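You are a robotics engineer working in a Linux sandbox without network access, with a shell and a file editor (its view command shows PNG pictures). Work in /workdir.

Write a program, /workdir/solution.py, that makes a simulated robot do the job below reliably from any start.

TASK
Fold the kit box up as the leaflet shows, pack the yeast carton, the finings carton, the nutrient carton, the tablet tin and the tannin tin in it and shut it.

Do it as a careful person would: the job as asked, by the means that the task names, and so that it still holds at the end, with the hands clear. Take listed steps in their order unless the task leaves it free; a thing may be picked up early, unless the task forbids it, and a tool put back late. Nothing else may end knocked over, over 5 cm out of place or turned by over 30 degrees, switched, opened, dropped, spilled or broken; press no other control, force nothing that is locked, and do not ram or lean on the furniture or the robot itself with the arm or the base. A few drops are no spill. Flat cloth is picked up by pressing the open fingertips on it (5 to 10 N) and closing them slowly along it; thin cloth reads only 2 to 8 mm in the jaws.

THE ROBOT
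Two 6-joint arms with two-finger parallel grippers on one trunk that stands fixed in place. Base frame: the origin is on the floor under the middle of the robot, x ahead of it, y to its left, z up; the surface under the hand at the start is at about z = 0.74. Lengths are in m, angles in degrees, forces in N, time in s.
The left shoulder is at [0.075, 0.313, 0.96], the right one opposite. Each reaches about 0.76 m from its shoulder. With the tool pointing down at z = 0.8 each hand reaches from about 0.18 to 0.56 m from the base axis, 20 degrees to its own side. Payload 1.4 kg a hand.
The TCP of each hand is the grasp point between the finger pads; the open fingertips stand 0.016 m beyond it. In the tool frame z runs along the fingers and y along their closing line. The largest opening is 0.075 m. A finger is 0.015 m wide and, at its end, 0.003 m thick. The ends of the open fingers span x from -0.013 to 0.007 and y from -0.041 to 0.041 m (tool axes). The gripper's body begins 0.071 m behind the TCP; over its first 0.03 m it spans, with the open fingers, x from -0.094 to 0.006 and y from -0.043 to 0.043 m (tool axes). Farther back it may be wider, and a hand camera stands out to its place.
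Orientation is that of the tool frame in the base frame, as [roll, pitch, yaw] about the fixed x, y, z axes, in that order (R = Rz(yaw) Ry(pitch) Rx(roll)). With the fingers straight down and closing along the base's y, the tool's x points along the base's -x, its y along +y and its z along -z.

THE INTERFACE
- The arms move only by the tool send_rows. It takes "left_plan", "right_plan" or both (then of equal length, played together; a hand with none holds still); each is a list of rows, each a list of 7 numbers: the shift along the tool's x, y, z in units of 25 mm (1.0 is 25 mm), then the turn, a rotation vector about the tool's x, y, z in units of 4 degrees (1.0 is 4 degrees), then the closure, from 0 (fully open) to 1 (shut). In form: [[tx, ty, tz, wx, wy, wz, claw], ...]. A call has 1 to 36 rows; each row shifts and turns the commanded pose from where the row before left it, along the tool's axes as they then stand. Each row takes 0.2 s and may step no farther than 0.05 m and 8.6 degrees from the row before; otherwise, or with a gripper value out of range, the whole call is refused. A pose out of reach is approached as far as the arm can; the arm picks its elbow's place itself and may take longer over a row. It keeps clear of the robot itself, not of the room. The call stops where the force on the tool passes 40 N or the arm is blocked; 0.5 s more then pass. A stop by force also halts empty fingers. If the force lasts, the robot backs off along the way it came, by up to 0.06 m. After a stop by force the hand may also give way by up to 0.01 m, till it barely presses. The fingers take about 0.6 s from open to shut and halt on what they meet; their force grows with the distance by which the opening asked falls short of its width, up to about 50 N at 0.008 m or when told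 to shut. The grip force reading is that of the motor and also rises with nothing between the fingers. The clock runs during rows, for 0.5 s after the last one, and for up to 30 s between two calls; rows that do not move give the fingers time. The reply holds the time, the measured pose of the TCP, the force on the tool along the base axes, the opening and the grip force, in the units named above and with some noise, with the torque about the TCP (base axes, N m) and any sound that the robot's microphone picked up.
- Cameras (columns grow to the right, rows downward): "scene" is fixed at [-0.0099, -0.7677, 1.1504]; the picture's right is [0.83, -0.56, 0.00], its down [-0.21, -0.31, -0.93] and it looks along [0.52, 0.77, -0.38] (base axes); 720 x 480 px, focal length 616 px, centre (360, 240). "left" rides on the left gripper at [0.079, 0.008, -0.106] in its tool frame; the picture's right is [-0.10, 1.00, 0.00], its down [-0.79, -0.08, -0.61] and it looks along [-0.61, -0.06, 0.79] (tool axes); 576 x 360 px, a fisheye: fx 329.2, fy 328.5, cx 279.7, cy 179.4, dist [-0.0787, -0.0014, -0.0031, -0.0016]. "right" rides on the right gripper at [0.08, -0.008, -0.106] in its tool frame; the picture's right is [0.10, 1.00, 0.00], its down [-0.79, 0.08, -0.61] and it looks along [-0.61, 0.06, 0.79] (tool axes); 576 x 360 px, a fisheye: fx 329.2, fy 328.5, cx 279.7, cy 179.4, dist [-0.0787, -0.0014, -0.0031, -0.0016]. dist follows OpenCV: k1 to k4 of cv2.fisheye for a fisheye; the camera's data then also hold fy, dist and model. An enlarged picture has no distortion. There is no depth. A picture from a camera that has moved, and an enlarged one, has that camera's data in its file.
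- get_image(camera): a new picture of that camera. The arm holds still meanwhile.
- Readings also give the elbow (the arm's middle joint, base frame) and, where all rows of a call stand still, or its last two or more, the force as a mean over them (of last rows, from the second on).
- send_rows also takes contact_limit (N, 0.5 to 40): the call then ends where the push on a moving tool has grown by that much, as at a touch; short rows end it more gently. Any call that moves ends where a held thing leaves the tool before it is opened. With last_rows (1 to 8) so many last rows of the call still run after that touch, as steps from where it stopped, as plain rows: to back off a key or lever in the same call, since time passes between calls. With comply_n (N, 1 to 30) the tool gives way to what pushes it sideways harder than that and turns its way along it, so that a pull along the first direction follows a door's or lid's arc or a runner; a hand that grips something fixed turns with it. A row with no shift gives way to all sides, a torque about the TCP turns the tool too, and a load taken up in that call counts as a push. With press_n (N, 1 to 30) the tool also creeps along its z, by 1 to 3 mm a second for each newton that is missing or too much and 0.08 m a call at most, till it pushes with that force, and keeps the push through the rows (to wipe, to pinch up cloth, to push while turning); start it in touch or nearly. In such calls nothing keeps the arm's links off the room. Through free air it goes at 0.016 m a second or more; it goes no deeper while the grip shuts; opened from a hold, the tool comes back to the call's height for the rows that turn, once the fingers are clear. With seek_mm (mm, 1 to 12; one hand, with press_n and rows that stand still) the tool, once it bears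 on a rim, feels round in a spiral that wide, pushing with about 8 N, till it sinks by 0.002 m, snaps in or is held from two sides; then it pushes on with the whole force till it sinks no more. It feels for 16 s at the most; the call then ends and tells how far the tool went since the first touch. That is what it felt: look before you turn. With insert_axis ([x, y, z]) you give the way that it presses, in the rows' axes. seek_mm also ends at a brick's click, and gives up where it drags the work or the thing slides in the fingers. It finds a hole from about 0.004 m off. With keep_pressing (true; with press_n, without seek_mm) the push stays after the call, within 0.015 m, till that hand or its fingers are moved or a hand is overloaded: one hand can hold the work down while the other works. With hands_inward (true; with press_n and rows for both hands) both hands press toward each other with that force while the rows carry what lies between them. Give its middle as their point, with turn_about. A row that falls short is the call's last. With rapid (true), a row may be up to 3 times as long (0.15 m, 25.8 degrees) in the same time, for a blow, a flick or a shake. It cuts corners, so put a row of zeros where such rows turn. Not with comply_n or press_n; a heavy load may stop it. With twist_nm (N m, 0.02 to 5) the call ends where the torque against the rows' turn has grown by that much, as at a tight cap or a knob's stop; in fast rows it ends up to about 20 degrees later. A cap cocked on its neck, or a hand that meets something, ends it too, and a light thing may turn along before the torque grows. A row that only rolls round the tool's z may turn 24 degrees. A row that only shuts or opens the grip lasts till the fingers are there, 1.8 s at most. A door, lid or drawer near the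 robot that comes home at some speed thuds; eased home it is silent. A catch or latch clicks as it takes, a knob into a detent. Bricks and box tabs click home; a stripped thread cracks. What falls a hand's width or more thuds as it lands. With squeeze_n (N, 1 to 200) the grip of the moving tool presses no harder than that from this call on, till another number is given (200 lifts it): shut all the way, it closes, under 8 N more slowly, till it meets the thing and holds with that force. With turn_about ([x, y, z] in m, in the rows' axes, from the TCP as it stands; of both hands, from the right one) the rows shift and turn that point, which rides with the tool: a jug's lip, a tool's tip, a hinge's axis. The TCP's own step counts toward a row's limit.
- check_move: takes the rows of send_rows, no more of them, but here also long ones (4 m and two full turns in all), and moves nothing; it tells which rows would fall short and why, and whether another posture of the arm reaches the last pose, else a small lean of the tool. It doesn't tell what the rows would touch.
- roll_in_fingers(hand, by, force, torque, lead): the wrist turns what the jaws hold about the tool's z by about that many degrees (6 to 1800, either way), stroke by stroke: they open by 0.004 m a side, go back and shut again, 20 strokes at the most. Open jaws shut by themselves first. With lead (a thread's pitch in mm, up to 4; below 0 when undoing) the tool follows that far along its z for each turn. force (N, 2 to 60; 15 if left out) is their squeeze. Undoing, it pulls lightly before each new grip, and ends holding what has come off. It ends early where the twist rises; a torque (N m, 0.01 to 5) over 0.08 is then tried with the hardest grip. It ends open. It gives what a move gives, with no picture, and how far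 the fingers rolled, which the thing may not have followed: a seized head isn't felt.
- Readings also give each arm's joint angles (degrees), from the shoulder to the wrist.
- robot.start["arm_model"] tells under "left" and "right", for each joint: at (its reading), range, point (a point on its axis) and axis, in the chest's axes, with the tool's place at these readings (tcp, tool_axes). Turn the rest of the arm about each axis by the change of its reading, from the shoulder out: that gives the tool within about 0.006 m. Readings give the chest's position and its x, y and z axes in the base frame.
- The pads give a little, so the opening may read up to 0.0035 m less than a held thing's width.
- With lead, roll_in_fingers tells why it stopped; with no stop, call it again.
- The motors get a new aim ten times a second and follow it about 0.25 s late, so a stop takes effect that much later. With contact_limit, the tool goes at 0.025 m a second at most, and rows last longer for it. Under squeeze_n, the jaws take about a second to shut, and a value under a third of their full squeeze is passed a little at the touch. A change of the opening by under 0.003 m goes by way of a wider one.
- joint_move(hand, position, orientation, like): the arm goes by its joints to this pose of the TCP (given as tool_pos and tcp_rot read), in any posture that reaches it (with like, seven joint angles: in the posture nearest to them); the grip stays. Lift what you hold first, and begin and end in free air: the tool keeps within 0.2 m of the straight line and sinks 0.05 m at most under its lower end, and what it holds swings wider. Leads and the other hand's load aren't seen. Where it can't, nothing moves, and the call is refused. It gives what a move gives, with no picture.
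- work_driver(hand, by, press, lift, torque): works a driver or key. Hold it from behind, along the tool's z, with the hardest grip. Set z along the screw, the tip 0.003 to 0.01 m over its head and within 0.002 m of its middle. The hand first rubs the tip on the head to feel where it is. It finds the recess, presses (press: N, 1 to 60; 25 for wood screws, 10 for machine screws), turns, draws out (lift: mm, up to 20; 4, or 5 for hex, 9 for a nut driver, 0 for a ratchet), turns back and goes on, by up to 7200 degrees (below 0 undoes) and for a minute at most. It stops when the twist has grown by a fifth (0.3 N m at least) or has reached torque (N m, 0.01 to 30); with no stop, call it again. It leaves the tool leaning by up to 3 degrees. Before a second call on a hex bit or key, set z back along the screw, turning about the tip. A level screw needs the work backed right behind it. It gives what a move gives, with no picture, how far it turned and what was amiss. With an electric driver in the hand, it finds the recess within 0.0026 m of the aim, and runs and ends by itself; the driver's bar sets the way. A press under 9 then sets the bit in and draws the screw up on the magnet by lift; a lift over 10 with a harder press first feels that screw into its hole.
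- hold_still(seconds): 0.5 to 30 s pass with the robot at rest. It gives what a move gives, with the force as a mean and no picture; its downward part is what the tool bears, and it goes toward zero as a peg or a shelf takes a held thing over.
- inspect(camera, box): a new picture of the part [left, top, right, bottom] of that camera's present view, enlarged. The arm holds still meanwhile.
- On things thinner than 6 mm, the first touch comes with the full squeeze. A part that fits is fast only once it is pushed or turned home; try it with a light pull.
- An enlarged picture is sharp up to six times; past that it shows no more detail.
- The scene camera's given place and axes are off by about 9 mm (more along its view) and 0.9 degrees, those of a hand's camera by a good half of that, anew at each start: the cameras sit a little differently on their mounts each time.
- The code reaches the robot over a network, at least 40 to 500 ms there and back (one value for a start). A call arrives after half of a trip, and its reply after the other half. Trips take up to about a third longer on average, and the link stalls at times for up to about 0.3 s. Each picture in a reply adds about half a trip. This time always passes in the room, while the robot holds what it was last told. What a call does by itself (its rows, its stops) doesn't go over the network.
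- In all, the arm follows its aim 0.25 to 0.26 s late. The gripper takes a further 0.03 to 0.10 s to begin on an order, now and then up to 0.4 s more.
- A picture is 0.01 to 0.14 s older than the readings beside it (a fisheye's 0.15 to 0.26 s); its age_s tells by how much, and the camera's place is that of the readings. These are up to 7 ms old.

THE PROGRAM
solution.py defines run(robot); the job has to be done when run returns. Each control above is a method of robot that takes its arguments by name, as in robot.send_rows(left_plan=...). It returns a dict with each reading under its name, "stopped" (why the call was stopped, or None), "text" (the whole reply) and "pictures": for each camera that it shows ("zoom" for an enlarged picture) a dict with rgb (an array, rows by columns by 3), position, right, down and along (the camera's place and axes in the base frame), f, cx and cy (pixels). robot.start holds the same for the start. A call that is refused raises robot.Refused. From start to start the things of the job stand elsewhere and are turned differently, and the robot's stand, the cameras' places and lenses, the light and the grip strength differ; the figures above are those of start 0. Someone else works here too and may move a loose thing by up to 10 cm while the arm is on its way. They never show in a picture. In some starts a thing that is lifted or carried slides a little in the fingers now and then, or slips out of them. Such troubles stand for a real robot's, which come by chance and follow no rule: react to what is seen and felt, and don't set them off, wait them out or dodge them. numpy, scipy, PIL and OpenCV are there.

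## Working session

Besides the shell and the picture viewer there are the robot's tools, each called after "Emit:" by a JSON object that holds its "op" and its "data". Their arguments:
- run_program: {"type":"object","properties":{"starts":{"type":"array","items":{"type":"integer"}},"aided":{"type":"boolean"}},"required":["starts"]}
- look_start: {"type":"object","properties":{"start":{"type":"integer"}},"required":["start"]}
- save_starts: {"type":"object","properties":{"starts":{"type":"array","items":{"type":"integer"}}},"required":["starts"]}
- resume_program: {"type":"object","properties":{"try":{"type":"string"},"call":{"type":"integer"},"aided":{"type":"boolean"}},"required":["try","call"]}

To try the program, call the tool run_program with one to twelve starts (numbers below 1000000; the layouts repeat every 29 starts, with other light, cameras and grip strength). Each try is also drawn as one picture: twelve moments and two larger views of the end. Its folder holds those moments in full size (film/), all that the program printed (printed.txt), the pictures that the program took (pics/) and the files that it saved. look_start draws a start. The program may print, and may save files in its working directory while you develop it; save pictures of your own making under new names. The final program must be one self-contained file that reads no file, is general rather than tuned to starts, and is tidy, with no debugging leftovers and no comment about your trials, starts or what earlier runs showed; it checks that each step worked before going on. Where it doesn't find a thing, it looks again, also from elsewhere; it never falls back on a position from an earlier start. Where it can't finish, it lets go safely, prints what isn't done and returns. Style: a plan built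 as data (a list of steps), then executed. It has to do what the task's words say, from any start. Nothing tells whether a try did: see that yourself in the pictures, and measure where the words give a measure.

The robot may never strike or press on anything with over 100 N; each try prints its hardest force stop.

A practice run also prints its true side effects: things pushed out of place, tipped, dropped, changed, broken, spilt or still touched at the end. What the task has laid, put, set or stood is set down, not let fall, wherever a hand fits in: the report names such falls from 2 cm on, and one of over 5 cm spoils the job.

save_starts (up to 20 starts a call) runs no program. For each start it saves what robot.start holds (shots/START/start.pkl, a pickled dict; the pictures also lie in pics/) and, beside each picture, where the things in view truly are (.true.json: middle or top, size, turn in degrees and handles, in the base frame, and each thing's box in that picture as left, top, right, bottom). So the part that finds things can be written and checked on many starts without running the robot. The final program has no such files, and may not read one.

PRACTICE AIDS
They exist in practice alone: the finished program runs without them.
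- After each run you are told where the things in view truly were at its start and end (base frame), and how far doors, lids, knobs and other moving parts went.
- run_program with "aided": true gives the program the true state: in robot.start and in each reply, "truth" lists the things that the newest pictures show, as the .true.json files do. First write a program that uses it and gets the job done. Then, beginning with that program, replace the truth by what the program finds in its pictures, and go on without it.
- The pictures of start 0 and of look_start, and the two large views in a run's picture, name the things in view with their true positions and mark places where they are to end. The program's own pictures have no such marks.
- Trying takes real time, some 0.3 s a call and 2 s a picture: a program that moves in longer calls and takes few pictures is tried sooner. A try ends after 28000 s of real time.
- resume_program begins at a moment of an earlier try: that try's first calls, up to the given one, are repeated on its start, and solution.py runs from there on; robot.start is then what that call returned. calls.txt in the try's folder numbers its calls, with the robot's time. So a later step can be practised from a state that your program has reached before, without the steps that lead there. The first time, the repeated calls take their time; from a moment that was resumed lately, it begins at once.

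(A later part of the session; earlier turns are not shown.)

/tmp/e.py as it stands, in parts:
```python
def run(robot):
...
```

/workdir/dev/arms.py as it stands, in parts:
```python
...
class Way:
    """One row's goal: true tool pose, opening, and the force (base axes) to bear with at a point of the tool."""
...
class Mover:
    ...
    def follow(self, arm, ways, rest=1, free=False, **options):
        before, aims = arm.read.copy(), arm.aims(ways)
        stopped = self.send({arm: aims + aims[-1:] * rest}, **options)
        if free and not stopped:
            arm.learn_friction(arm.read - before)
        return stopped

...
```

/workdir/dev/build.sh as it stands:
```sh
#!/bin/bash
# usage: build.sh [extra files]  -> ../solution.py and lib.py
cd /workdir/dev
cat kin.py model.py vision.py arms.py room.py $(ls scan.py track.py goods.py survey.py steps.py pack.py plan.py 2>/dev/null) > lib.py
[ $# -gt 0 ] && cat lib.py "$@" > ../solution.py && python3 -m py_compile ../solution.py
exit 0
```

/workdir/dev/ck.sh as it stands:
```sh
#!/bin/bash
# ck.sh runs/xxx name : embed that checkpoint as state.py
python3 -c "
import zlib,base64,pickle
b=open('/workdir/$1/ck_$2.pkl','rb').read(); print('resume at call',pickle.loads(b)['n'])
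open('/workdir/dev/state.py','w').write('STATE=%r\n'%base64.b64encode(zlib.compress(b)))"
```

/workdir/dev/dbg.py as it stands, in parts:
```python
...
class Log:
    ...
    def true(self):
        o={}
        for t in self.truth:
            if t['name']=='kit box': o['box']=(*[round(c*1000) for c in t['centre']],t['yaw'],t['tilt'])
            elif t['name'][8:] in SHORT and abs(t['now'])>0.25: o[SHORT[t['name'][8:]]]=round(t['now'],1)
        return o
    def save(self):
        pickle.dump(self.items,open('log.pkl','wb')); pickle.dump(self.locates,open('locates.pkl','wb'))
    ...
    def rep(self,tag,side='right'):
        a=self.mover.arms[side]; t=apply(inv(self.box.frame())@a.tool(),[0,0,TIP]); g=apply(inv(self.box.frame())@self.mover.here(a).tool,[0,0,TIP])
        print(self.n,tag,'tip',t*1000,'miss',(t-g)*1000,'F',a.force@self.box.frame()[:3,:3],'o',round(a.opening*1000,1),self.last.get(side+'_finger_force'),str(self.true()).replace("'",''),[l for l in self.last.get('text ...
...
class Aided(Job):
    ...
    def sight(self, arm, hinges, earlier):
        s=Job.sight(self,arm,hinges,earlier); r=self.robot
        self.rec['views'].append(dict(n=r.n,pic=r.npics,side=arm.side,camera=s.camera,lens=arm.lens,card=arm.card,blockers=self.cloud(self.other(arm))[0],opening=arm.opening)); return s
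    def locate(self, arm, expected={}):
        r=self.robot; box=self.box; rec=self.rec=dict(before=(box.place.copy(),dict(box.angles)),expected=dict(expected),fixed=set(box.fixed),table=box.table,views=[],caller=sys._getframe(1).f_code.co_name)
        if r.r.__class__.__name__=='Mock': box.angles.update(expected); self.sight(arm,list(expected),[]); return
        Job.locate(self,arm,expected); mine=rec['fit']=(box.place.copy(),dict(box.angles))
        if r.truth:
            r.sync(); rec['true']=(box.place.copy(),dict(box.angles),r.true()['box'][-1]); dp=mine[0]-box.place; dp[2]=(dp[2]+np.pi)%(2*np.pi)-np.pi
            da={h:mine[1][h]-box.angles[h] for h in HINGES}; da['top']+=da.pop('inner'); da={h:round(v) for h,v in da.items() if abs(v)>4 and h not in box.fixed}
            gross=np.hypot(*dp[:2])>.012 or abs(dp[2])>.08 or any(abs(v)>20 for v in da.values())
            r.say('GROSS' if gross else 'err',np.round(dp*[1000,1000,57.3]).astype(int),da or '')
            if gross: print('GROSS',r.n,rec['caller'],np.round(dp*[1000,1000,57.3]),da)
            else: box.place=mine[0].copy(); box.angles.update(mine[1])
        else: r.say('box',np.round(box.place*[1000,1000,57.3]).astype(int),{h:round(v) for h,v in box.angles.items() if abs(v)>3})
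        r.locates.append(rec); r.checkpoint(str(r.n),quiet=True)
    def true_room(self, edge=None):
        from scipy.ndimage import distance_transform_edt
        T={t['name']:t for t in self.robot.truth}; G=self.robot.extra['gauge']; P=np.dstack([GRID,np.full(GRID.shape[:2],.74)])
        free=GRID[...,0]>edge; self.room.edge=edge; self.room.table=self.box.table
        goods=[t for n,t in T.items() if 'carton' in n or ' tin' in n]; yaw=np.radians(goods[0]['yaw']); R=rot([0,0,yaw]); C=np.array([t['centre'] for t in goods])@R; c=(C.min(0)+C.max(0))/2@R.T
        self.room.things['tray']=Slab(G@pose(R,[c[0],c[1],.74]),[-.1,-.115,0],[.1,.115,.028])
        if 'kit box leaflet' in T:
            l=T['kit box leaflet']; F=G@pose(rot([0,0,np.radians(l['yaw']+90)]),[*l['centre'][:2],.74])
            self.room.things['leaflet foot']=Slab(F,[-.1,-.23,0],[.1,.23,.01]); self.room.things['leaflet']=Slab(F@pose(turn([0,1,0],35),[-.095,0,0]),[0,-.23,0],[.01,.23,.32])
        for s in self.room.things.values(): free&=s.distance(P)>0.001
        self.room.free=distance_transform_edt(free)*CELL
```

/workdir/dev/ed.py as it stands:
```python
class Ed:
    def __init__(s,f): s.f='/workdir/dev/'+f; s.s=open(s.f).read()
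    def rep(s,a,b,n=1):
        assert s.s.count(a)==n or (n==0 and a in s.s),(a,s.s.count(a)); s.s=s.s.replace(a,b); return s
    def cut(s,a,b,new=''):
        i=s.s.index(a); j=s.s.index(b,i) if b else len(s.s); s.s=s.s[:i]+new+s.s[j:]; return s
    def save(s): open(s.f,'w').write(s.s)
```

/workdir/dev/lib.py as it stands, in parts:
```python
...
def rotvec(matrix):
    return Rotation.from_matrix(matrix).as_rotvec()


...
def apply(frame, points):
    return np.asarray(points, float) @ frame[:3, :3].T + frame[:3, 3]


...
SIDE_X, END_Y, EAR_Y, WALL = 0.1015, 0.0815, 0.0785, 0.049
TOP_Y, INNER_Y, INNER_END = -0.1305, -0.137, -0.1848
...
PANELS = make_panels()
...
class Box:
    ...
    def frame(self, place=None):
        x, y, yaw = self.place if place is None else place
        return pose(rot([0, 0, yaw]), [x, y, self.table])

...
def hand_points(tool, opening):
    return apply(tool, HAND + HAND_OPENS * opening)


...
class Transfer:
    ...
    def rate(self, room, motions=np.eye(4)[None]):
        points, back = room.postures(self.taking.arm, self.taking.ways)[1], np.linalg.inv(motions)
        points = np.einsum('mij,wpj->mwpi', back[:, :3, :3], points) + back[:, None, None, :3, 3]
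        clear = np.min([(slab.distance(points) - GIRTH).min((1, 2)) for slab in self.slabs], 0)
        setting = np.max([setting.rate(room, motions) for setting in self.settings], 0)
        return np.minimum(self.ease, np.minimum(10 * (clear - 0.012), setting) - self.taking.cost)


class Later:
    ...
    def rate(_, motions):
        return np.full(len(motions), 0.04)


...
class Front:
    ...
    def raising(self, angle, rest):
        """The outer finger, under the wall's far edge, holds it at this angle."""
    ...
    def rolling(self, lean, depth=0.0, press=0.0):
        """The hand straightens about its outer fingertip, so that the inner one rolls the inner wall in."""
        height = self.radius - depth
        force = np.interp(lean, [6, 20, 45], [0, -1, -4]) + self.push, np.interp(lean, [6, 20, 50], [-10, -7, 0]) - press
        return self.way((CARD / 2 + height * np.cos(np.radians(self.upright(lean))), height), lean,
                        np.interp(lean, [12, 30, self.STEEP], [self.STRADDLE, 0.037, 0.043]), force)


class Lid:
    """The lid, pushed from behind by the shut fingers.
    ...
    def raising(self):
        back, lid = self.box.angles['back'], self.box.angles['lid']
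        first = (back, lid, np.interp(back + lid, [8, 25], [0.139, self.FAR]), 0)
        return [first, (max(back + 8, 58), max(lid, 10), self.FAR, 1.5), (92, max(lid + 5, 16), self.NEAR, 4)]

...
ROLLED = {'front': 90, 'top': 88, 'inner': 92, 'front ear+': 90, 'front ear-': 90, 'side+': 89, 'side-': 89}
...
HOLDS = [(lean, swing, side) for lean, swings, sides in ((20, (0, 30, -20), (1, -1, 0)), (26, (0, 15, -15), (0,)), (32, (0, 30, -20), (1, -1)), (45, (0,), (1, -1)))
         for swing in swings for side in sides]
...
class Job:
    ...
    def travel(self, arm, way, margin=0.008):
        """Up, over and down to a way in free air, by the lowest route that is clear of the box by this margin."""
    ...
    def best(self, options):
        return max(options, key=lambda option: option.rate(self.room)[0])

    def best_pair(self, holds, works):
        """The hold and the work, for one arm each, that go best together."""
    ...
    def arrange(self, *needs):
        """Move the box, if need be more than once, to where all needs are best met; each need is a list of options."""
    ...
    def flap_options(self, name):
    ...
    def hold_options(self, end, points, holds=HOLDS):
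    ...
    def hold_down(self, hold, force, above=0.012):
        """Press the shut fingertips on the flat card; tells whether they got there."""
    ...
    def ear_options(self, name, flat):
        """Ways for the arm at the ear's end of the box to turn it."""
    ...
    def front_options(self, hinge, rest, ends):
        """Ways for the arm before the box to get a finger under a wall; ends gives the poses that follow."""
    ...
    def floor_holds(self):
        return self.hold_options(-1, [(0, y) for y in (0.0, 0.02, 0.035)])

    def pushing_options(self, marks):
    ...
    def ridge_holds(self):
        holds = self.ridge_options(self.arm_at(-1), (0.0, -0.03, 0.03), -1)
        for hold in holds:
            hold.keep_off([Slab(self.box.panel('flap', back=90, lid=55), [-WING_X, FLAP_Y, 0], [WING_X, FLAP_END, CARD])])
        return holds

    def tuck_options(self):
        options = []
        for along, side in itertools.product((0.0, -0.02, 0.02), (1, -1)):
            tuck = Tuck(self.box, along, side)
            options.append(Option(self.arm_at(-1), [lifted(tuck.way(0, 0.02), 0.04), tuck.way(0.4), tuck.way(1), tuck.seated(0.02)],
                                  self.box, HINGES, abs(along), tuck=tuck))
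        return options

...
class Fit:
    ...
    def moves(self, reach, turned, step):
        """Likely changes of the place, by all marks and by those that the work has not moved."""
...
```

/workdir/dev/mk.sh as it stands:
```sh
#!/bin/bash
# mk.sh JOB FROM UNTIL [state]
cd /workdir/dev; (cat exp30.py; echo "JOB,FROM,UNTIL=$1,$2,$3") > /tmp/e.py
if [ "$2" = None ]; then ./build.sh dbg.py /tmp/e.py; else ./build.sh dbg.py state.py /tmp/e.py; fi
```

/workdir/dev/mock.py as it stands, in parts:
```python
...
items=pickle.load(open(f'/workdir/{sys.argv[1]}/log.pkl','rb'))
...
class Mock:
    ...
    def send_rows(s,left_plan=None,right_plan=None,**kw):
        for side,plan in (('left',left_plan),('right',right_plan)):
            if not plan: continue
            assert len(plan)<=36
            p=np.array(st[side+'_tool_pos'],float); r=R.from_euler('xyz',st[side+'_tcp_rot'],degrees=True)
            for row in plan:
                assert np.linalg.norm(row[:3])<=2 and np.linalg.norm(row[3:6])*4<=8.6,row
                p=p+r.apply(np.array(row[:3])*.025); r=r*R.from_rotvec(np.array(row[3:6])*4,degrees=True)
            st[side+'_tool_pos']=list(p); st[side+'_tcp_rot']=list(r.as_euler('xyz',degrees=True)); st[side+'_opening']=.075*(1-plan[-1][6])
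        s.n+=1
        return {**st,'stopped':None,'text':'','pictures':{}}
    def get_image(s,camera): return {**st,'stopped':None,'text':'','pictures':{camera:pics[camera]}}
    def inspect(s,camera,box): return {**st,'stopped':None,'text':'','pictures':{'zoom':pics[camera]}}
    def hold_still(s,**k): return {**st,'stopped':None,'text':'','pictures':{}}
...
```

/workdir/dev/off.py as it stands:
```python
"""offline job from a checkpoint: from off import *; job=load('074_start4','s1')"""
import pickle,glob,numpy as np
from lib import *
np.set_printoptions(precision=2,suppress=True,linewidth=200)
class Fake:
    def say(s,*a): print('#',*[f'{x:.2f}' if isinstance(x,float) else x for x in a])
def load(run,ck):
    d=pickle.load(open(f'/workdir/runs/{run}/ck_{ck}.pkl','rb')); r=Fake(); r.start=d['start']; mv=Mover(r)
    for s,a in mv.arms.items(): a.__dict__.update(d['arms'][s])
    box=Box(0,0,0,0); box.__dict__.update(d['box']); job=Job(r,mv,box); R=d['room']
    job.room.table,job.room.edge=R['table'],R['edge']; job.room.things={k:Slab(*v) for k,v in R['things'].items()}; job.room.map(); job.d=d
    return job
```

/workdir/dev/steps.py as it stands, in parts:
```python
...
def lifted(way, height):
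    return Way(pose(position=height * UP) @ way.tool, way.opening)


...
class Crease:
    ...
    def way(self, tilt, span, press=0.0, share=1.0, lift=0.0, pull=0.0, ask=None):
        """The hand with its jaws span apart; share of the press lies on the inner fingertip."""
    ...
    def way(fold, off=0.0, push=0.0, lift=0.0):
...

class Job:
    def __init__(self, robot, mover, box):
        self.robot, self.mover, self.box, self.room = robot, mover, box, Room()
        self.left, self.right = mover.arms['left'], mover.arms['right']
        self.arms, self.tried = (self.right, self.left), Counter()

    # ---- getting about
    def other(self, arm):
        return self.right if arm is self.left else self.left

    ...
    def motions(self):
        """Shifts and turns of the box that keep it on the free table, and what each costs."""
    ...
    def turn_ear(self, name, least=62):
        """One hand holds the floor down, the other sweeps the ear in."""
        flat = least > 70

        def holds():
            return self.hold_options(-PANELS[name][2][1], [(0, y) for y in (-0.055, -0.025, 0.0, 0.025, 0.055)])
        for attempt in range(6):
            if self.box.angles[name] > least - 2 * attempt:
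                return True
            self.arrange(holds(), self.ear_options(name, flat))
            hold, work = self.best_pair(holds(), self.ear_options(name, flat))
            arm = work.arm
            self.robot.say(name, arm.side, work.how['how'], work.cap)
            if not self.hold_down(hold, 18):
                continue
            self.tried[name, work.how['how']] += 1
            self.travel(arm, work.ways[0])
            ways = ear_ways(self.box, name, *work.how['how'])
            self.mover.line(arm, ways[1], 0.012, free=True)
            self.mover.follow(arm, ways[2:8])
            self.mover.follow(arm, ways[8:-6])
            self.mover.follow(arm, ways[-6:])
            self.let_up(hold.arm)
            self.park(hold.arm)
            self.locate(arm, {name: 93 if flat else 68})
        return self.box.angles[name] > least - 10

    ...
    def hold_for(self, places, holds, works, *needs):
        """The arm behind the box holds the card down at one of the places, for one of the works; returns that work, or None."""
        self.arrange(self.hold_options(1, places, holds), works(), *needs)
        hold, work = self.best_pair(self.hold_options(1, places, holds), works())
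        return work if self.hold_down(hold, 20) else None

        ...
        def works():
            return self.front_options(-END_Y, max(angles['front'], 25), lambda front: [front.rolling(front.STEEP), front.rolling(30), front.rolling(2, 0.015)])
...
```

```bash
cd /workdir/dev; for s in 17 19; do n=$(./ck.sh runs/074_start$s s0 | awk '{print $4}'); ./mk.sh Aided 1 14; ( time python3 mock.py runs/074_start$s $n ) 2>&1 | tail -8; grep "^# \(STEP\|pair\|arrange\|front ear\|back ear\|pull\|hold failed\)" /tmp/mock/trace.txt | cut -c1-110 | head -60; done
```

```text
1:317 2:370 3:429 4:477 5:492 6:527 7:617 8:676 9:750 10:823 11:874 12:918 13:988
real 120 cpu 120 clock 504.2
mock calls 649

real	2m0.836s
user	1m57.065s
sys	0m3.055s
# STEP 1 turn an ear in front ear+ 62
# arrange [-0.1] [0.11] [-60.  60.   0.] 0.00
# pair 0.13 0.15 0.11
# front ear+ left (False, 1, (0, 90), -20) 0.14
# hold failed [  4.27  -5.22 -48.61]
# pair 0.13 0.15 0.11
# front ear+ left (False, 1, (0, 90), -20) 0.14
# hold failed [ -6.49 -10.12 -47.74]
# pair 0.13 0.15 0.11
# front ear+ left (False, 1, (0, 90), -20) 0.14
# hold failed [-236.69   28.52  -41.49]
# pair 0.13 0.14 0.11
# front ear+ left (False, 1, (0, 90), -20) 0.14
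# hold failed [-237.93   34.65  -32.52]
# pair 0.13 0.14 0.11
# front ear+ left (False, 1, (0, 90), -20) 0.14
# hold failed [ -2.84 -18.27 -56.14]
# pair 0.13 0.14 0.11
# front ear+ left (False, 1, (0, 90), -20) 0.14
# hold failed [-32.43 -18.24 -51.78]
# STEP 2 turn an ear in front ear- 62
# arrange [-0.38] [0.1] [  0. 210.   0.] 0.00
# pair 0.11 0.15 0.10
# front ear- left (False, 1, (0, 55), -20) 0.15
# hold failed [-54.94 -44.26 -59.28]
# pair 0.11 0.14 0.10
# front ear- left (False, 1, (0, 55), -20) 0.15
# hold failed [-27.6  -37.63 -72.55]
# pair 0.11 0.11 0.10
# front ear- left (False, 1, (0, 55), -20) 0.15
# hold failed [-52.14 -38.69 -54.96]
# pair 0.11 0.10 0.10
# front ear- left (False, 1, (0, 55), -20) 0.15
# hold failed [-65.17 -49.4  -65.7 ]
# pair 0.11 0.10 0.10
# front ear- left (False, 1, (0, 55), -20) 0.15
# hold failed [-25.21 -32.82 -60.91]
# pair 0.11 0.10 0.10
# front ear- left (False, 1, (0, 55), -20) 0.15
# hold failed [-21.89 -34.04 -69.74]
# STEP 3 turn an ear in back ear- 62
# arrange [-0.1] [0.15] [   0. -120.    0.] -10.00
# pair 0.16 0.15 0.15
# back ear- right (False, 1, (0, 90), 0) 0.15
# hold failed [-51.13  65.8  -79.15]
# pair 0.16 0.14 0.15
# back ear- right (False, 1, (0, 90), 0) 0.15
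# hold failed [-37.38  65.99 -87.34]
# pair 0.16 0.14 0.15
# back ear- right (False, 1, (0, 90), 0) 0.15
# hold failed [-53.    66.13 -77.76]
# pair 0.16 0.14 0.15
# back ear- right (False, 1, (0, 90), 0) 0.15
# hold failed [-39.2   61.37 -92.12]
# pair 0.14 0.15 0.12
# back ear- right (False, 1, (0, 55), 0) 0.15
# hold failed [-62.84  58.76 -73.48]
# pair 0.13 0.14 0.15
# back ear- right (False, 1, (0, 90), 0) 0.15
# hold failed [-34.74  63.73 -88.46]
1:244 2:303 3:352 4:400 5:414 6:457 7:537 8:586 9:647 10:712 11:765 12:807 13:909
real 101 cpu 101 clock 371.1
mock calls 648

real	1m41.616s
user	1m38.826s
sys	0m2.622s
# STEP 1 turn an ear in front ear+ 62
# arrange [0.03] [0.1] [-20.  60.   0.] -20.00
# pair 0.11 0.15 0.10
# front ear+ left (False, 1, (0, 55), -20) 0.15
# hold failed [ -5.72 -19.75 -67.61]
# pair 0.11 0.15 0.10
# front ear+ left (False, 1, (0, 55), -20) 0.15
# hold failed [-23.29 -23.95 -63.59]
# pair 0.11 0.14 0.10
# front ear+ left (False, 1, (0, 55), -20) 0.15
# hold failed [-21.91 -39.44 -74.9 ]
# pair 0.11 0.14 0.10
# front ear+ left (False, 1, (0, 55), -20) 0.15
# hold failed [ -6.25 -50.56 -95.51]
# pair 0.11 0.11 0.10
# front ear+ left (False, 1, (0, 55), -20) 0.15
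# hold failed [-23.22 -23.99 -63.62]
# pair 0.11 0.11 0.10
# front ear+ left (False, 1, (0, 55), -20) 0.15
# hold failed [ -2.82 -17.83 -68.48]
# STEP 2 turn an ear in front ear- 62
# arrange [-0.57] [0.09] [-60.  60.   0.] 10.00
# pair 0.10 0.15 0.09
# front ear- left (False, 1, (0, 55), -20) 0.15
# hold failed [-52.43 -41.59 -46.19]
# pair 0.10 0.14 0.09
# front ear- left (False, 1, (0, 55), -20) 0.15
# hold failed [-58.55 -45.11 -54.3 ]
# pair 0.09 0.11 0.09
# front ear- left (False, 1, (0, 55), -20) 0.15
# hold failed [-52.39 -38.42 -45.29]
# pair 0.09 0.10 0.09
# front ear- left (False, 1, (0, 55), -20) 0.15
# hold failed [-58.53 -45.11 -54.29]
# pair 0.09 0.10 0.09
# front ear- left (False, 1, (0, 55), -20) 0.15
# hold failed [ -0.22 -40.19 -63.34]
# pair 0.09 0.10 0.09
# front ear- left (False, 1, (0, 55), -20) 0.15
# hold failed [ 13.81 -51.37 -83.07]
# STEP 3 turn an ear in back ear- 62
# pair 0.16 0.15 0.15
# back ear- right (False, 1, (0, 90), 0) 0.15
# hold failed [-52.6   83.92 -79.11]
# pair 0.16 0.14 0.15
# back ear- right (False, 1, (0, 90), 0) 0.15
# hold failed [-42.56  85.19 -85.76]
# pair 0.16 0.14 0.15
# back ear- right (False, 1, (0, 90), 0) 0.15
# hold failed [-50.57  84.69 -80.86]
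# pair 0.15 0.14 0.15
# back ear- right (False, 1, (0, 90), 0) 0.15
# hold failed [-41.43  76.24 -90.09]
# pair 0.14 0.15 0.12
# back ear- right (False, 1, (0, 55), 0) 0.15
# hold failed [-60.12  77.04 -79.73]
# pair 0.13 0.15 0.15
# back ear- right (False, 1, (0, 90), 0) 0.15
# hold failed [-38.51  84.57 -85.04]
# STEP 4 turn an ear in back ear+ 62
```

```bash
cd /workdir/dev; python3 - <<'E'
from ed import Ed
e=Ed('dbg.py')
e.rep("box.angles.update(expected); self.sight(arm,list(expected),[]); return","box.angles.update(expected); box.angles.update({k:np.float64(v) for k,v in box.angles.items()}); self.sight(arm,list(expected),[]); return")
e.rep("    def true_room(self, edge=None):","""    def hold_down(self,hold,force,above=0.012):
        if self.robot.r.__class__.__name__!='Mock': return Job.hold_down(self,hold,force,above)
        self.travel(hold.arm,hold.ways[-1]); self.mover.follow(hold.arm,[Way(hold.ways[-1].tool,0.0,[0,0,-force])]); return True
    def true_room(self, edge=None):""")
e.save()
m=Ed('mock.py').rep("        s.n+=1\n        return {**st,'stopped':None,'text':'','pictures':{}}\n    def get","""        s.n+=1; side='left' if left_plan else 'right'
        stop={0:f'stopped in row 1 ({side} hand): the held thing left the tool; the commanded pose is now the measured one',20:f'stopped in row 1 ({side} hand): the arm was blocked; the commanded pose is now the measured one'}.get(s.n%41) if os.environ.get('STOPS') else None
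        return {**st,'stopped':stop,'text':'','pictures':{}}
    def get""").save()
E
n=$(./ck.sh runs/074_start19 s0 | awk '{print $4}'); ./mk.sh Aided 1 14; ( time STOPS=1 python3 mock.py runs/074_start19 $n ) 2>&1 | grep -v STOP| tail -18; grep "^# \(STEP\|pair\|arrange\|front ear\|back ear\|pull\|hold failed\)" /tmp/mock/trace.txt | cut -c1-110 | head -70; grep -c resume /tmp/mock/trace.txt
```

```text
1:209 2:233 3:246 4:260 5:272 6:292 7:496 8:509 9:524 10:584 11:632 12:671 13:717
real 43 cpu 43 clock 371.1
mock calls 503

real	0m43.431s
user	0m42.351s
sys	0m1.175s
# STEP 1 turn an ear in front ear+ 62
# arrange [0.03] [0.1] [-20.  60.   0.] -20.00
# pair 0.11 0.15 0.10
# front ear+ left (False, 1, (0, 55), -20) 0.15
# STEP 2 turn an ear in front ear- 62
# arrange [-0.57] [0.08] [-40.   0.   0.] 20.00
# pair 0.09 0.15 0.08
# front ear- left (False, 1, (0, 55), -32) 0.15
# STEP 3 turn an ear in back ear- 62
# pair 0.09 0.08 0.15
# back ear- right (False, 1, (0, 90), 0) 0.15
# STEP 4 turn an ear in back ear+ 62
# pair 0.08 0.08 0.12
# back ear+ right (False, -1, (0, 90), 20) 0.15
# STEP 5 lift the inner wall off the table top 13
# STEP 6 crease the front walls top 56
# pair 0.04 0.15 0.03
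# STEP 7 roll the front wall over and lock its tabs
# arrange [-0.46] [-0.04] [-20.  60.   0.] -10.00
# arrange [-0.04] [-0.04] [0. 0. 0.] 0.00
# pair 0.10 0.09 0.12
# pull {how: (0.025, -1)} [-0.04]
# pair 0.10 0.09 0.12
# pair 0.10 0.09 0.12
# pair 0.10 0.09 0.12
# pair 0.10 0.09 0.12
# pair 0.10 0.09 0.12
# pair 0.10 0.09 0.12
# STEP 8 press a back ear home back ear- 82
# pair 0.08 0.15 0.07
# back ear- right (True, 1, (45, 45), 32) 0.15
# STEP 9 press a back ear home back ear+ 82
# pair -0.10 0.06 -0.01
# back ear+ right (True, 1, (150, 150), 32) 0.15
# STEP 10 fold a lids wing in wing+ 88
# arrange [0.06] [0.1] [20.  0.  0.] 0.00
# STEP 11 fold a lids wing in wing- 88
# STEP 12 fold the tuck flap in flap 50
# STEP 13 raise the back wall and the lid
# arrange [-0.04] [0.03] [40. 30.  0.] -20.00
0
```

```bash
cd /workdir/dev; cat > pl.py <<'E'
"""planning-only walk through the job: pl.py run..."""
from off import *
import sys,time
class P(Job):
    def park(s,arm): pass
    def locate(s,arm,expected=()): pass
    def slide(s,grip,motion): s.moves.append(f"S{np.linalg.norm(apply(motion,s.box.frame()[:3,3])-s.box.frame()[:3,3])*1000:.0f}/{np.degrees(rotvec(motion[:3,:3])[2]):.0f}")
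    def drag(s,grip,motion): s.moves.append(f"D{np.linalg.norm(apply(motion,s.box.frame()[:3,3])-s.box.frame()[:3,3])*1000:.0f}")
class Q:
    def say(s,*a): s.last=a
def walk(run):
    j=load(run,'cal'); j.__class__=P; j.robot=Q(); A=j.box.angles; out=[]
    def note(tag,v): out.append(' '.join(j.moves+[f'{tag}:{v:.2f}'+('!' if v<0.0 else '')])); j.moves=[]
    j.moves=[]
    def flap(n,to):
        j.arrange(j.flap_options(n)); note(n,j.best(j.flap_options(n)).rate(j.room)[0]); A.update(to)
    def pair(tag,h,w,*more):
        j.arrange(h(),w(),*[m() for m in more]); hh,ww=j.best_pair(h(),w()); note(tag+(str(ww.how['how'][1:]).replace(' ','') if 'how' in ww.how and V else ''),j.robot.last[1])
        for m in more: note('+',j.best(m()).rate(j.room)[0])
    def ear(n,flat):
        pair(n.replace('front ear','fe').replace('back ear','be'),lambda:j.hold_options(-PANELS[n][2][1],[(0,y) for y in (-0.055,-0.025,0.0,0.025,0.055)]),lambda:j.ear_options(n,flat)); A[n]=94 if flat else 70
    for n in sorted(('side+','side-'),key=lambda name:-j.best(j.flap_options(name)).rate(j.room)[0]): flap(n,{n:70}); flap(n,{n:80})
    for n in ('front ear+','front ear-','back ear-','back ear+'): ear(n,False); A['side'+n[-1]]-=3
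    flap('top',{'top':18})
    pair('crease',lambda:j.hold_options(1,[(x,-0.106) for x in (0,.01,-.01)],[h for h in HOLDS if not h[2]]),lambda:j.front_options(TOP_Y,18,lambda f:[f.raising(80,18),f.raising(118,18)])); A['top']=60
    pair('roll',lambda:j.hold_options(1,[(0,y) for y in (-.015,.005,.025)]),lambda:j.front_options(-END_Y,25,lambda f:[f.rolling(f.STEEP),f.rolling(30),f.rolling(2,.015)]),j.pulling_options); A.update(ROLLED)
    for n in ('back ear-','back ear+'): ear(n,True)
    for n in ('wing+','wing-'): flap(n,{n:75}); flap(n,{n:91})
    flap('flap',{'flap':60})
    j.arrange(j.floor_holds(),j.pushing_options(Lid.prising)); note('fh',j.best(j.floor_holds()).rate(j.room)[0]); note('prise',j.best(j.pushing_options(Lid.prising)).rate(j.room)[0]); A.update(back=14,lid=5)
    note('raise',j.best(j.pushing_options(Lid.raising)).rate(j.room)[0]); A.update(back=42,lid=5)
    j.arrange(j.ridge_holds(),j.pushing_options(Lid.shutting),j.tuck_options()); note('rh',j.best(j.ridge_holds()).rate(j.room)[0]); note('shut',j.best(j.pushing_options(Lid.shutting)).rate(j.room)[0]); note('tuck',j.best(j.tuck_options()).rate(j.room)[0])
    print(run,np.round(j.box.place*[1000,1000,57.3]),' '.join(out).replace(':0.',':.').replace(':-0.',':-.'),flush=True)
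V=0
for r in sys.argv[1:]: walk(r)
E
./build.sh; export OMP_NUM_THREADS=1 OPENBLAS_NUM_THREADS=1; time ( python3 pl.py 074_start{4,5,8,11,14,16} 073_start{0,1} > /tmp/a.txt 2>&1 & python3 pl.py 074_start{17,18,19,20} 073_start{3,7,9,10} > /tmp/b.txt 2>&1; wait ); cat /tmp/a.txt /tmp/b.txt
```

```text
074_start4 [ 397.  -98. -179.] D92 side+:.10 side+:.07 side-:.12 side-:.07 fe+:.11 S181/10 fe-:.16 S90/0 be-:.11 be+:.12 top:.10 crease:.04 roll:.11 +:.14 be-:.09 be+:.10 S0/-10 wing+:.10 wing+:.10 wing-:.15 wing-:.10 flap:.14 fh:.15 prise:.03 raise:.13 rh:.15 shut:.13 tuck:.15
074_start5 [ 374. -189.  177.] side-:.15 side-:.10 side+:.05 side+:.05 fe+:.08 S0/30 fe-:-.10! S36/-20 be-:.09 be+:.08 top:.08 S36/10 crease:.04 S60/-20 roll:-.29! +:-.32! S36/20 be-:.05 be+:.09 S0/-10 wing+:.05 S0/-10 wing+:.10 wing-:.15 wing-:.10 flap:.14 S50/-10 fh:.08 prise:.03 raise:.13 S67/10 rh:.15 shut:.11 tuck:.08
074_start8 [337. -48. 177.] side-:.15 side-:.10 S36/0 side+:.10 side+:.08 fe+:.11 S126/10 fe-:.16 be-:.11 be+:.09 top:.10 S20/0 crease:-.01! roll:.11 +:.15 be-:.09 be+:.03 wing+:.10 wing+:.10 wing-:.15 wing-:.10 flap:.14 S36/-10 fh:.15 prise:.06 raise:.14 rh:.15 shut:.13 tuck:.15
074_start11 [ 390. -144. -179.] D63 side+:.10 side+:.08 side-:.15 side-:.10 S63/-10 fe+:.11 S0/10 fe-:.08 be-:.09 be+:.08 top:.10 crease:.03 S90/0 roll:.16 +:.11 be-:.04 be+:.10 S0/-20 wing+:.09 wing+:.10 wing-:.15 wing-:.10 flap:.14 fh:.14 prise:.00 raise:.11 rh:.15 shut:.11 tuck:.13
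074_start14 [334. -60. 175.] D60 side-:.15 side-:.10 S92/40 side+:.15 side+:.10 S63/-40 fe+:.16 fe-:.11 be-:.11 be+:.12 top:.10 crease:.04 roll:.13 +:.08 be-:.09 be+:.10 S80/0 wing+:.13 wing+:.10 wing-:.15 wing-:.10 flap:.14 S92/-20 fh:.15 prise:.06 raise:.15 rh:.15 shut:.10 tuck:.15
074_start16 [ 425. -115.  175.] side-:.14 side-:.09 side+:.10 side+:.09 fe+:.12 S40/30 fe-:.11 be-:.11 be+:.12 top:.10 S63/-10 crease:.04 S63/10 roll:.16 +:.11 be-:.12 be+:.10 S108/-30 wing+:.13 wing+:.10 wing-:.15 wing-:.10 flap:.14 fh:.14 prise:.06 raise:.15 S30/10 rh:.15 shut:.13 tuck:.13
073_start0 [ 310. -285.   -0.] side+:.15 S0/-10 side+:.09 S50/-10 side-:.09 side-:.07 S20/0 fe+:.16 S20/10 fe-:.16 be-:.10 S60/0 be+:.09 top:.10 S30/-10 crease:-.13! roll:.10 +:.12 S0/-10 be-:-.15! S36/20 be+:-.12! S60/0 wing+:.15 wing+:.10 S20/-20 wing-:.10 wing-:.10 flap:.14 S30/0 fh:.15 prise:.06 raise:.13 S30/20 rh:.15 shut:.15 tuck:.15
073_start1 [ 354. -132.  179.] side+:.05 S90/-10 side+:.10 side-:.12 S36/10 side-:.10 fe+:.13 S72/10 fe-:.16 be-:.11 be+:.09 top:.10 crease:-.00! roll:.11 +:.15 be-:.10 be+:-.15! wing+:.10 S36/0 wing+:.10 S0/-10 wing-:.15 wing-:.10 flap:.14 fh:.15 prise:.03 raise:.13 rh:.15 shut:.13 tuck:.15
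074_start17 [ 414.  -10. -179.] D40 side+:.05 side+:.04 S36/0 side-:.15 side-:.10 fe+:.11 S240/10 fe-:.16 S120/-10 be-:.11 be+:.09 S63/0 top:.10 crease:.04 S150/0 roll:.11 +:.15 be-:.07 be+:.10 wing+:.04 wing+:.05 S20/0 wing-:.15 wing-:.10 flap:.14 fh:.15 prise:.03 raise:.13 rh:.15 shut:.13 tuck:.15
074_start18 [367. -65. 171.] D40 side-:.15 side-:.10 S20/0 side+:.10 side+:.10 fe+:.12 S67/10 fe-:.11 be-:.11 S40/0 be+:.09 S36/0 top:.10 crease:.04 S36/0 roll:.08 +:.12 be-:.09 S150/-20 be+:.04 wing+:.11 wing+:.10 S36/0 wing-:.15 wing-:.10 flap:.13 fh:.14 prise:.06 raise:.15 S67/10 rh:.15 shut:.14 tuck:.15
074_start19 [ 364. -152. -171.] side-:.15 side-:.10 side+:.10 side+:.09 S63/-10 fe+:.11 S0/10 fe-:.06 be-:.09 be+:.08 top:.10 crease:.03 D92 roll:.16 +:.15 be-:.12 be+:.10 S0/-10 wing+:.10 wing+:.10 wing-:.15 wing-:.10 flap:.14 fh:.15 prise:.00 raise:.11 rh:.15 shut:.11 tuck:.13
074_start20 [365. -91. 171.] side+:.10 side+:.09 S63/10 side-:.15 side-:.10 fe+:.15 S50/10 fe-:.16 be-:.11 S40/0 be+:.12 top:.10 crease:-.01! roll:.11 +:.15 be-:.09 be+:.07 wing+:.10 S0/10 wing+:.10 wing-:.15 wing-:.10 flap:.14 S0/-20 fh:.15 prise:.06 raise:.15 rh:.15 shut:.13 tuck:.15
073_start3 [ 332. -274.   -2.] D122 side-:.10 side-:.10 side+:.10 S20/-10 side+:.10 S122/0 fe+:.16 S50/0 fe-:.16 be-:.09 S36/20 be+:-.14! top:.10 S80/-30 crease:-.54! roll:.06 +:.12 be-:-.16! S100/40 be+:-.05! wing+:.15 wing+:.10 S120/-20 wing-:.10 wing-:.10 flap:.14 S36/0 fh:.15 prise:.06 raise:-.12! S162/-10 rh:.15 shut:.15 tuck:.15
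073_start7 [423. -95. 176.] side+:.04 S98/10 side+:.10 side-:.15 side-:.10 S180/0 fe+:.16 S60/0 fe-:.08 be-:.09 be+:.08 top:.10 crease:.04 S60/10 roll:.16 +:.15 S20/-20 be-:.09 be+:.10 wing+:.07 wing+:.07 wing-:.15 wing-:.10 flap:.14 S50/-20 fh:.12 prise:.06 raise:.15 S20/10 rh:.15 shut:.13 tuck:.13
073_start9 [ 391. -100.  164.] D67 side-:.15 side-:.10 side+:.11 side+:.10 S36/10 fe+:.13 S85/30 fe-:.16 be-:.11 D40 be+:.12 top:.10 D36 crease:.04 S30/-10 roll:.11 +:.15 be-:.09 S60/0 be+:.10 wing+:.09 wing+:.10 S20/0 wing-:.15 wing-:.10 flap:.14 S36/-20 fh:.14 prise:.06 raise:.08 rh:.15 shut:.13 tuck:.13
073_start10 [ 317. -264.    4.] D20 side+:.14 side+:.08 D134 D60 side-:.08 side-:.08 S134/-10 fe+:.14 S40/10 fe-:.06 D36 be-:-.11! S85/-10 be+:-.45! S67/10 top:.10 S50/-10 crease:-.82! S20/0 roll:-.11! +:.12 S0/-10 be-:-.21! S0/10 be+:-.21! wing+:.15 wing+:.10 S0/-20 wing-:.13 wing-:.08 S72/20 flap:.14 S60/10 fh:.15 prise:.06 raise:-.10! S180/0 rh:.15 shut:.15 tuck:.15
real	3m45.682s
user	6m39.754s
sys	0m9.581s
```

```bash
cd /workdir/dev; python3 - <<'E'
from ed import Ed
e=Ed('steps.py')
e.rep('''class Job:
''','''class Pairs:
    """Holds for one arm and works for the other, rated as the best two whose hands keep clear of each other."""

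    def __init__(self, holds, works):
        self.holds, self.works = holds, works
        pressing = np.array([[hand_points(lifted(hold.ways[-1], -sink).tool, 0.0) for sink in (0.0, 0.07)] for hold in holds])
        gaps = [cKDTree(np.vstack([hand_points(way.tool, way.opening) for way in work.ways])).query(pressing)[0].min((1, 2)) for work in works]
        self.apart = 10 * (np.array(gaps) - 0.025) + 0.04

    def rate(self, room, motions):
        holds = np.array([hold.rate(room, motions) for hold in self.holds])
        return np.max([np.minimum(work.rate(room, motions), np.minimum(holds, apart[:, None]).max(0))
                       for work, apart in zip(self.works, self.apart)], 0)


class Job:
''')
e.rep("self.arrange(holds(), self.ear_options(name, flat))","self.arrange([Pairs(holds(), self.ear_options(name, flat))])")
e.rep("self.arrange(self.hold_options(1, places, holds), works(), *needs)","self.arrange([Pairs(self.hold_options(1, places, holds), works())], *needs)")
e.save()
p=Ed('pl.py').rep("j.arrange(h(),w(),*[m() for m in more]); hh,ww=j.best_pair(h(),w());","j.arrange([Pairs(h(),w())],*[m() for m in more]); hh,ww=j.best_pair(h(),w())\n        if j.robot.last[1]<0: print('   ',run,tag,np.round(j.box.place*[1000,1000,57.3]),np.round(j.robot.last[1:],2),'pairs',Pairs(h(),w()).rate(j.room,np.eye(4)[None]),hh.how,ww.how.get('how') or (ww.how['front'].along,ww.how['front'].camera_side),'best',j.best(h()).rate(j.room),j.best(w()).rate(j.room),len(j.motions()[0]))\n       ").save()
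E
./build.sh; export OMP_NUM_THREADS=1 OPENBLAS_NUM_THREADS=1; time ( python3 pl.py 074_start5 073_start{0,1} > /tmp/a.txt 2>&1 & python3 pl.py 073_start{3,10} > /tmp/b.txt 2>&1; wait ); cat /tmp/a.txt /tmp/b.txt; python3 - <<'E'
from off import *
for r in ('074_start5','073_start0','073_start3','073_start10'):
    j=load(r,'cal'); print(r,j.box.place*[1000,1000,57.3],'edge',j.room.edge,{k:(np.round(v.frame[:2,3]*1000),round(np.degrees(rotvec(v.frame[:3,:3])[2]))) for k,v in j.room.things.items()})
E
```

```text
    074_start5 fe- [ 414. -279. -153.] [-0.1   0.15 -0.1 ] pairs [-0.1] {'kind': ('right', 20, 0, 0)} (False, 1, (0, 90), -32) best [0.15] [-0.1] 166
    074_start5 roll [ 374. -249. -173.] [-0.1   0.15 -0.1 ] pairs [-0.1] {'kind': ('right', 20, 0, 1)} (0.025, -1) best [0.15] [-0.1] 154
074_start5 [ 374. -189.  177.] side-:.15 side-:.10 side+:.05 side+:.05 fe+:.08 S0/30 fe-:-.10! S36/-20 be-:.09 be+:.08 top:.08 S30/0 crease:.04 S36/0 roll:-.10! +:-.33! be-:.07 S36/10 be+:.04 S0/-10 wing+:.05 S30/-10 wing+:.10 wing-:.15 wing-:.10 flap:.14 S50/-10 fh:.08 prise:.03 raise:.13 S67/10 rh:.15 shut:.11 tuck:.08
    073_start0 crease [ 310. -195.  -10.] [-0.13 -0.13  0.15] pairs [-0.13] {'kind': ('left', 26, -15, 0)} (0.045, -1) best [-0.13] [0.15] 37
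073_start0 [ 310. -285.   -0.] side+:.15 S0/-10 side+:.09 S50/-10 side-:.09 side-:.07 S20/0 fe+:.16 S20/10 fe-:.16 be-:.10 S60/0 be+:.09 top:.10 S30/-10 crease:-.13! roll:.10 +:.12 S67/10 be-:.09 S36/10 be+:.03 wing+:.15 wing+:.10 S72/-30 wing-:.10 wing-:.10 flap:.08 S60/0 fh:.15 prise:.06 raise:.13 S30/20 rh:.15 shut:.15 tuck:.15
073_start1 [ 394. -102.  169.] side+:.05 S90/-10 side+:.10 side-:.12 S36/10 side-:.10 fe+:.13 S72/10 fe-:.16 be-:.11 be+:.09 top:.10 S63/0 crease:.04 S30/0 roll:.11 +:.15 be-:.10 S36/-10 be+:.09 wing+:.11 S40/-10 wing+:.10 wing-:.11 S20/0 wing-:.10 flap:.14 fh:.14 prise:.06 raise:.15 rh:.15 shut:.13 tuck:.15
    073_start3 be+ [ 392. -274.   18.] [-0.14  0.15 -0.14] pairs [-0.14] {'kind': ('right', 20, 0, 0)} (False, 1, (0, 90), 32) best [0.15] [-0.14] 75
    073_start3 crease [ 312. -274.  -12.] [-0.54 -0.52  0.05] pairs [-0.52] {'kind': ('left', 26, 0, 0)} (0.03, -1) best [-0.52] [0.05] 75
    073_start3 be+ [ 392. -274.   18.] [-0.05  0.13  0.03] pairs [0.03] {'kind': ('right', 20, 0, 1)} (True, -1, (90, 90), 32) best [0.15] [0.03] 97
073_start3 [ 332. -274.   -2.] D122 side-:.10 side-:.10 side+:.10 S20/-10 side+:.10 S122/0 fe+:.16 S50/0 fe-:.16 be-:.09 S36/20 be+:-.14! top:.10 S80/-30 crease:-.54! roll:.06 +:.12 S104/20 be-:.10 S36/10 be+:-.05! wing+:.15 wing+:.10 S85/-30 wing-:.10 wing-:.10 flap:.14 S63/20 fh:.15 prise:.06 raise:.14 S122/-10 rh:.15 shut:.15 tuck:.15
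    073_start10 be- [ 357. -354.    4.] [-0.11  0.15 -0.12] pairs [-0.12] {'kind': ('right', 20, 0, 0)} (False, 1, (0, 90), 32) best [0.15] [-0.12] 28
    073_start10 be+ [ 277. -324.   -6.] [-0.45  0.15 -0.44] pairs [-0.44] {'kind': ('right', 20, 0, 0)} (False, 1, (0, 90), 32) best [0.15] [-0.44] 23
    073_start10 crease [ 297. -324.   -6.] [-0.82 -0.78 -0.07] pairs [-0.78] {'kind': ('left', 26, 0, 0)} (0.03, 1) best [-0.78] [-0.07] 22
    073_start10 roll [ 277. -324.   -6.] [-0.11 -0.1  -0.02] pairs [-0.1] {'kind': ('left', 32, 0, 1)} (0.025, -1) best [-0.1] [-0.02] 22
    073_start10 be- [ 277. -324.  -16.] [-0.21 -0.11 -0.16] pairs [-0.16] {'kind': ('right', 20, -20, 1)} (True, -1, (150, 150), 32) best [0.04] [-0.16] 33
    073_start10 be+ [ 277. -324.   -6.] [-0.21 -0.18 -0.19] pairs [-0.19] {'kind': ('right', 45, 0, 1)} (True, -1, (90, 90), 32) best [0.01] [-0.19] 33
073_start10 [ 317. -264.    4.] D20 side+:.14 side+:.08 D134 D60 side-:.08 side-:.08 S134/-10 fe+:.14 S40/10 fe-:.06 D36 be-:-.11! S85/-10 be+:-.45! S67/10 top:.10 S50/-10 crease:-.82! S20/0 roll:-.11! +:.12 S0/-10 be-:-.21! S0/10 be+:-.21! wing+:.15 wing+:.10 S0/-20 wing-:.13 wing-:.08 S72/20 flap:.14 S60/10 fh:.15 prise:.06 raise:-.10! S180/0 rh:.15 shut:.15 tuck:.15
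074_start5 [ 413.53 -278.88  176.73] edge 0.2391936336538635 {'tray': (array([380.,  80.]), 74), 'leaflet foot': (array([ 680., -310.]), 15), 'leaflet': (array([ 680., -310.]), 15), 'beyond': (array([0., 0.]), 0)}
073_start0 [ 329.86 -195.47    9.99] edge 0.155 {'tray': (array([515., 240.]), -14), 'leaflet foot': (array([ 525., -190.]), -13), 'leaflet': (array([ 525., -190.]), -13), 'beyond': (array([0., 0.]), 0)}
073_start3 [ 391.91 -333.83    7.93] edge 0.16 {'tray': (array([490., 180.]), 6), 'leaflet foot': (array([ 575., -220.]), -5), 'leaflet': (array([ 575., -220.]), -5), 'beyond': (array([0., 0.]), 0)}
073_start10 [ 277.26 -324.27    4.1 ] edge 0.14 {'tray': (array([395., 110.]), 70), 'leaflet foot': (array([ 490., -335.]), -3), 'leaflet': (array([ 490., -335.]), -3), 'beyond': (array([0., 0.]), 0)}
real	1m30.039s
user	2m36.147s
sys	0m3.485s
```

```bash
cd /workdir/dev; python3 - <<'E'
import glob,re,pickle
for d in sorted(glob.glob('/workdir/runs/0[2-7]*')):
    try: it=pickle.load(open(d+'/log.pkl','rb'))
    except Exception as e: continue
    st={}; ev=[]; up=False; rest=None
    for k,i in enumerate(it):
        r=i[2]
        for t in r.get('truth',[]):
            if t['name'].startswith('kit box ') and 'now' in t: st[t['name'][8:]]=t['now']
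        f,t,n=[round(st.get(x,0)) for x in ('front wall','wall top','inner wall')]
        if f>65 and not up and t+n<120: up=True; ev.append(f'{k}:up({t},{n})')
        if f<55: up=False
        if 'heard' in r.get('text','') and 'click' in r['text']: ev.append(f'{k}:click({f},{t},{n})')
    if ev: print(d.split('/')[-1],' '.join(ev[:7]),'end',f,t,n)
E
python3 - <<'E'
import json,glob
for s in range(29):
    try: T=json.load(open(f'/workdir/shots/{s}/pics/000_scene.true.json'))
    except Exception as e: print(s,e); continue
    T=T if isinstance(T,list) else T.get('things',T)
    b=[t for t in T if t['name']=='kit box']; l=[t for t in T if 'leaflet' in t['name']]; g=[t['centre'] for t in T if 'carton' in t['name'] or ' tin' in t['name']]
    import numpy as np
    print(s,[(np.round(np.array(t['centre'][:2])*1000).astype(int).tolist(),round(t['yaw'])) for t in b+l],np.round(np.mean(g,0)[:2]*1000).astype(int) if g else None)
E
```

```text
035_start12 160:up(6,35) end 85 4 41
042_start12 216:up(1,66) end 56 2 80
043_start12 219:up(1,75) end 52 1 76
044_start12 19:up(1,75) end 72 12 95
045_start12 20:up(1,75) end 51 32 76
046_start12 20:up(1,75) end 51 27 76
047_start12 77:up(1,53) end 52 27 73
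053_start12 39:up(27,38) end 51 37 68
054_start12 61:up(46,8) 67:up(80,23) end 64 82 27
056_start12 39:up(58,9) end 50 58 48
059_start12 30:click(90,81,98) end 89 83 96
060_start12 24:up(55,9) end 28 48 50
061_start12 24:up(55,9) end 51 54 59
071_start12 1:up(92,0) end 89 92 88
072_start6 358:up(11,68) end 17 11 67
073_start13 668:up(58,4) 686:click(90,81,100) end 89 92 88
073_start3 714:up(52,1) 735:click(90,81,100) end 89 85 94
073_start7 620:up(48,10) 683:up(40,47) 723:click(90,80,100) end 90 80 99
074_start14 550:up(3,3) 566:up(4,32) 579:up(-2,6) 600:up(4,32) 612:up(0,4) 645:up(4,37) 652:up(3,39) end 16 -1 1
0 [([340, -196], 10)] [529 222]
1 [([412, -40], 179)] [439 304]
2 [([294, -79], -167)] [371 266]
3 [([391, -335], 8)] [471 173]
4 [([454, -101], -179)] [444 317]
5 [([402, -283], 177)] [368  69]
6 [([301, -288], 172)] [458 190]
7 [([476, -212], -174)] [563 175]
8 [([346, -168], 177)] [490 258]
9 [([331, -194], 154)] [517 157]
10 [([277, -329], 4)] [402 144]
11 [([427, -236], -160)] [506 115]
12 [([392, -80], 173)] [532 226]
13 [([360, -288], -163)] [379 172]
14 [([307, -121], -165)] [269 223]
15 [([434, -269], 175)] [571 168]
16 [([414, -171], 165)] [423 201]
17 [([462, -195], -180)] [615 293]
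18 [([334, -183], 171)] [338 195]
19 [([408, -305], -162)] [540  91]
20 [Errno 2] No such file or directory: '/workdir/shots/20/pics/000_scene.true.json'
21 [Errno 2] No such file or directory: '/workdir/shots/21/pics/000_scene.true.json'
22 [Errno 2] No such file or directory: '/workdir/shots/22/pics/000_scene.true.json'
23 [Errno 2] No such file or directory: '/workdir/shots/23/pics/000_scene.true.json'
24 [Errno 2] No such file or directory: '/workdir/shots/24/pics/000_scene.true.json'
25 [Errno 2] No such file or directory: '/workdir/shots/25/pics/000_scene.true.json'
26 [Errno 2] No such file or directory: '/workdir/shots/26/pics/000_scene.true.json'
27 [Errno 2] No such file or directory: '/workdir/shots/27/pics/000_scene.true.json'
28 [Errno 2] No such file or directory: '/workdir/shots/28/pics/000_scene.true.json'
```

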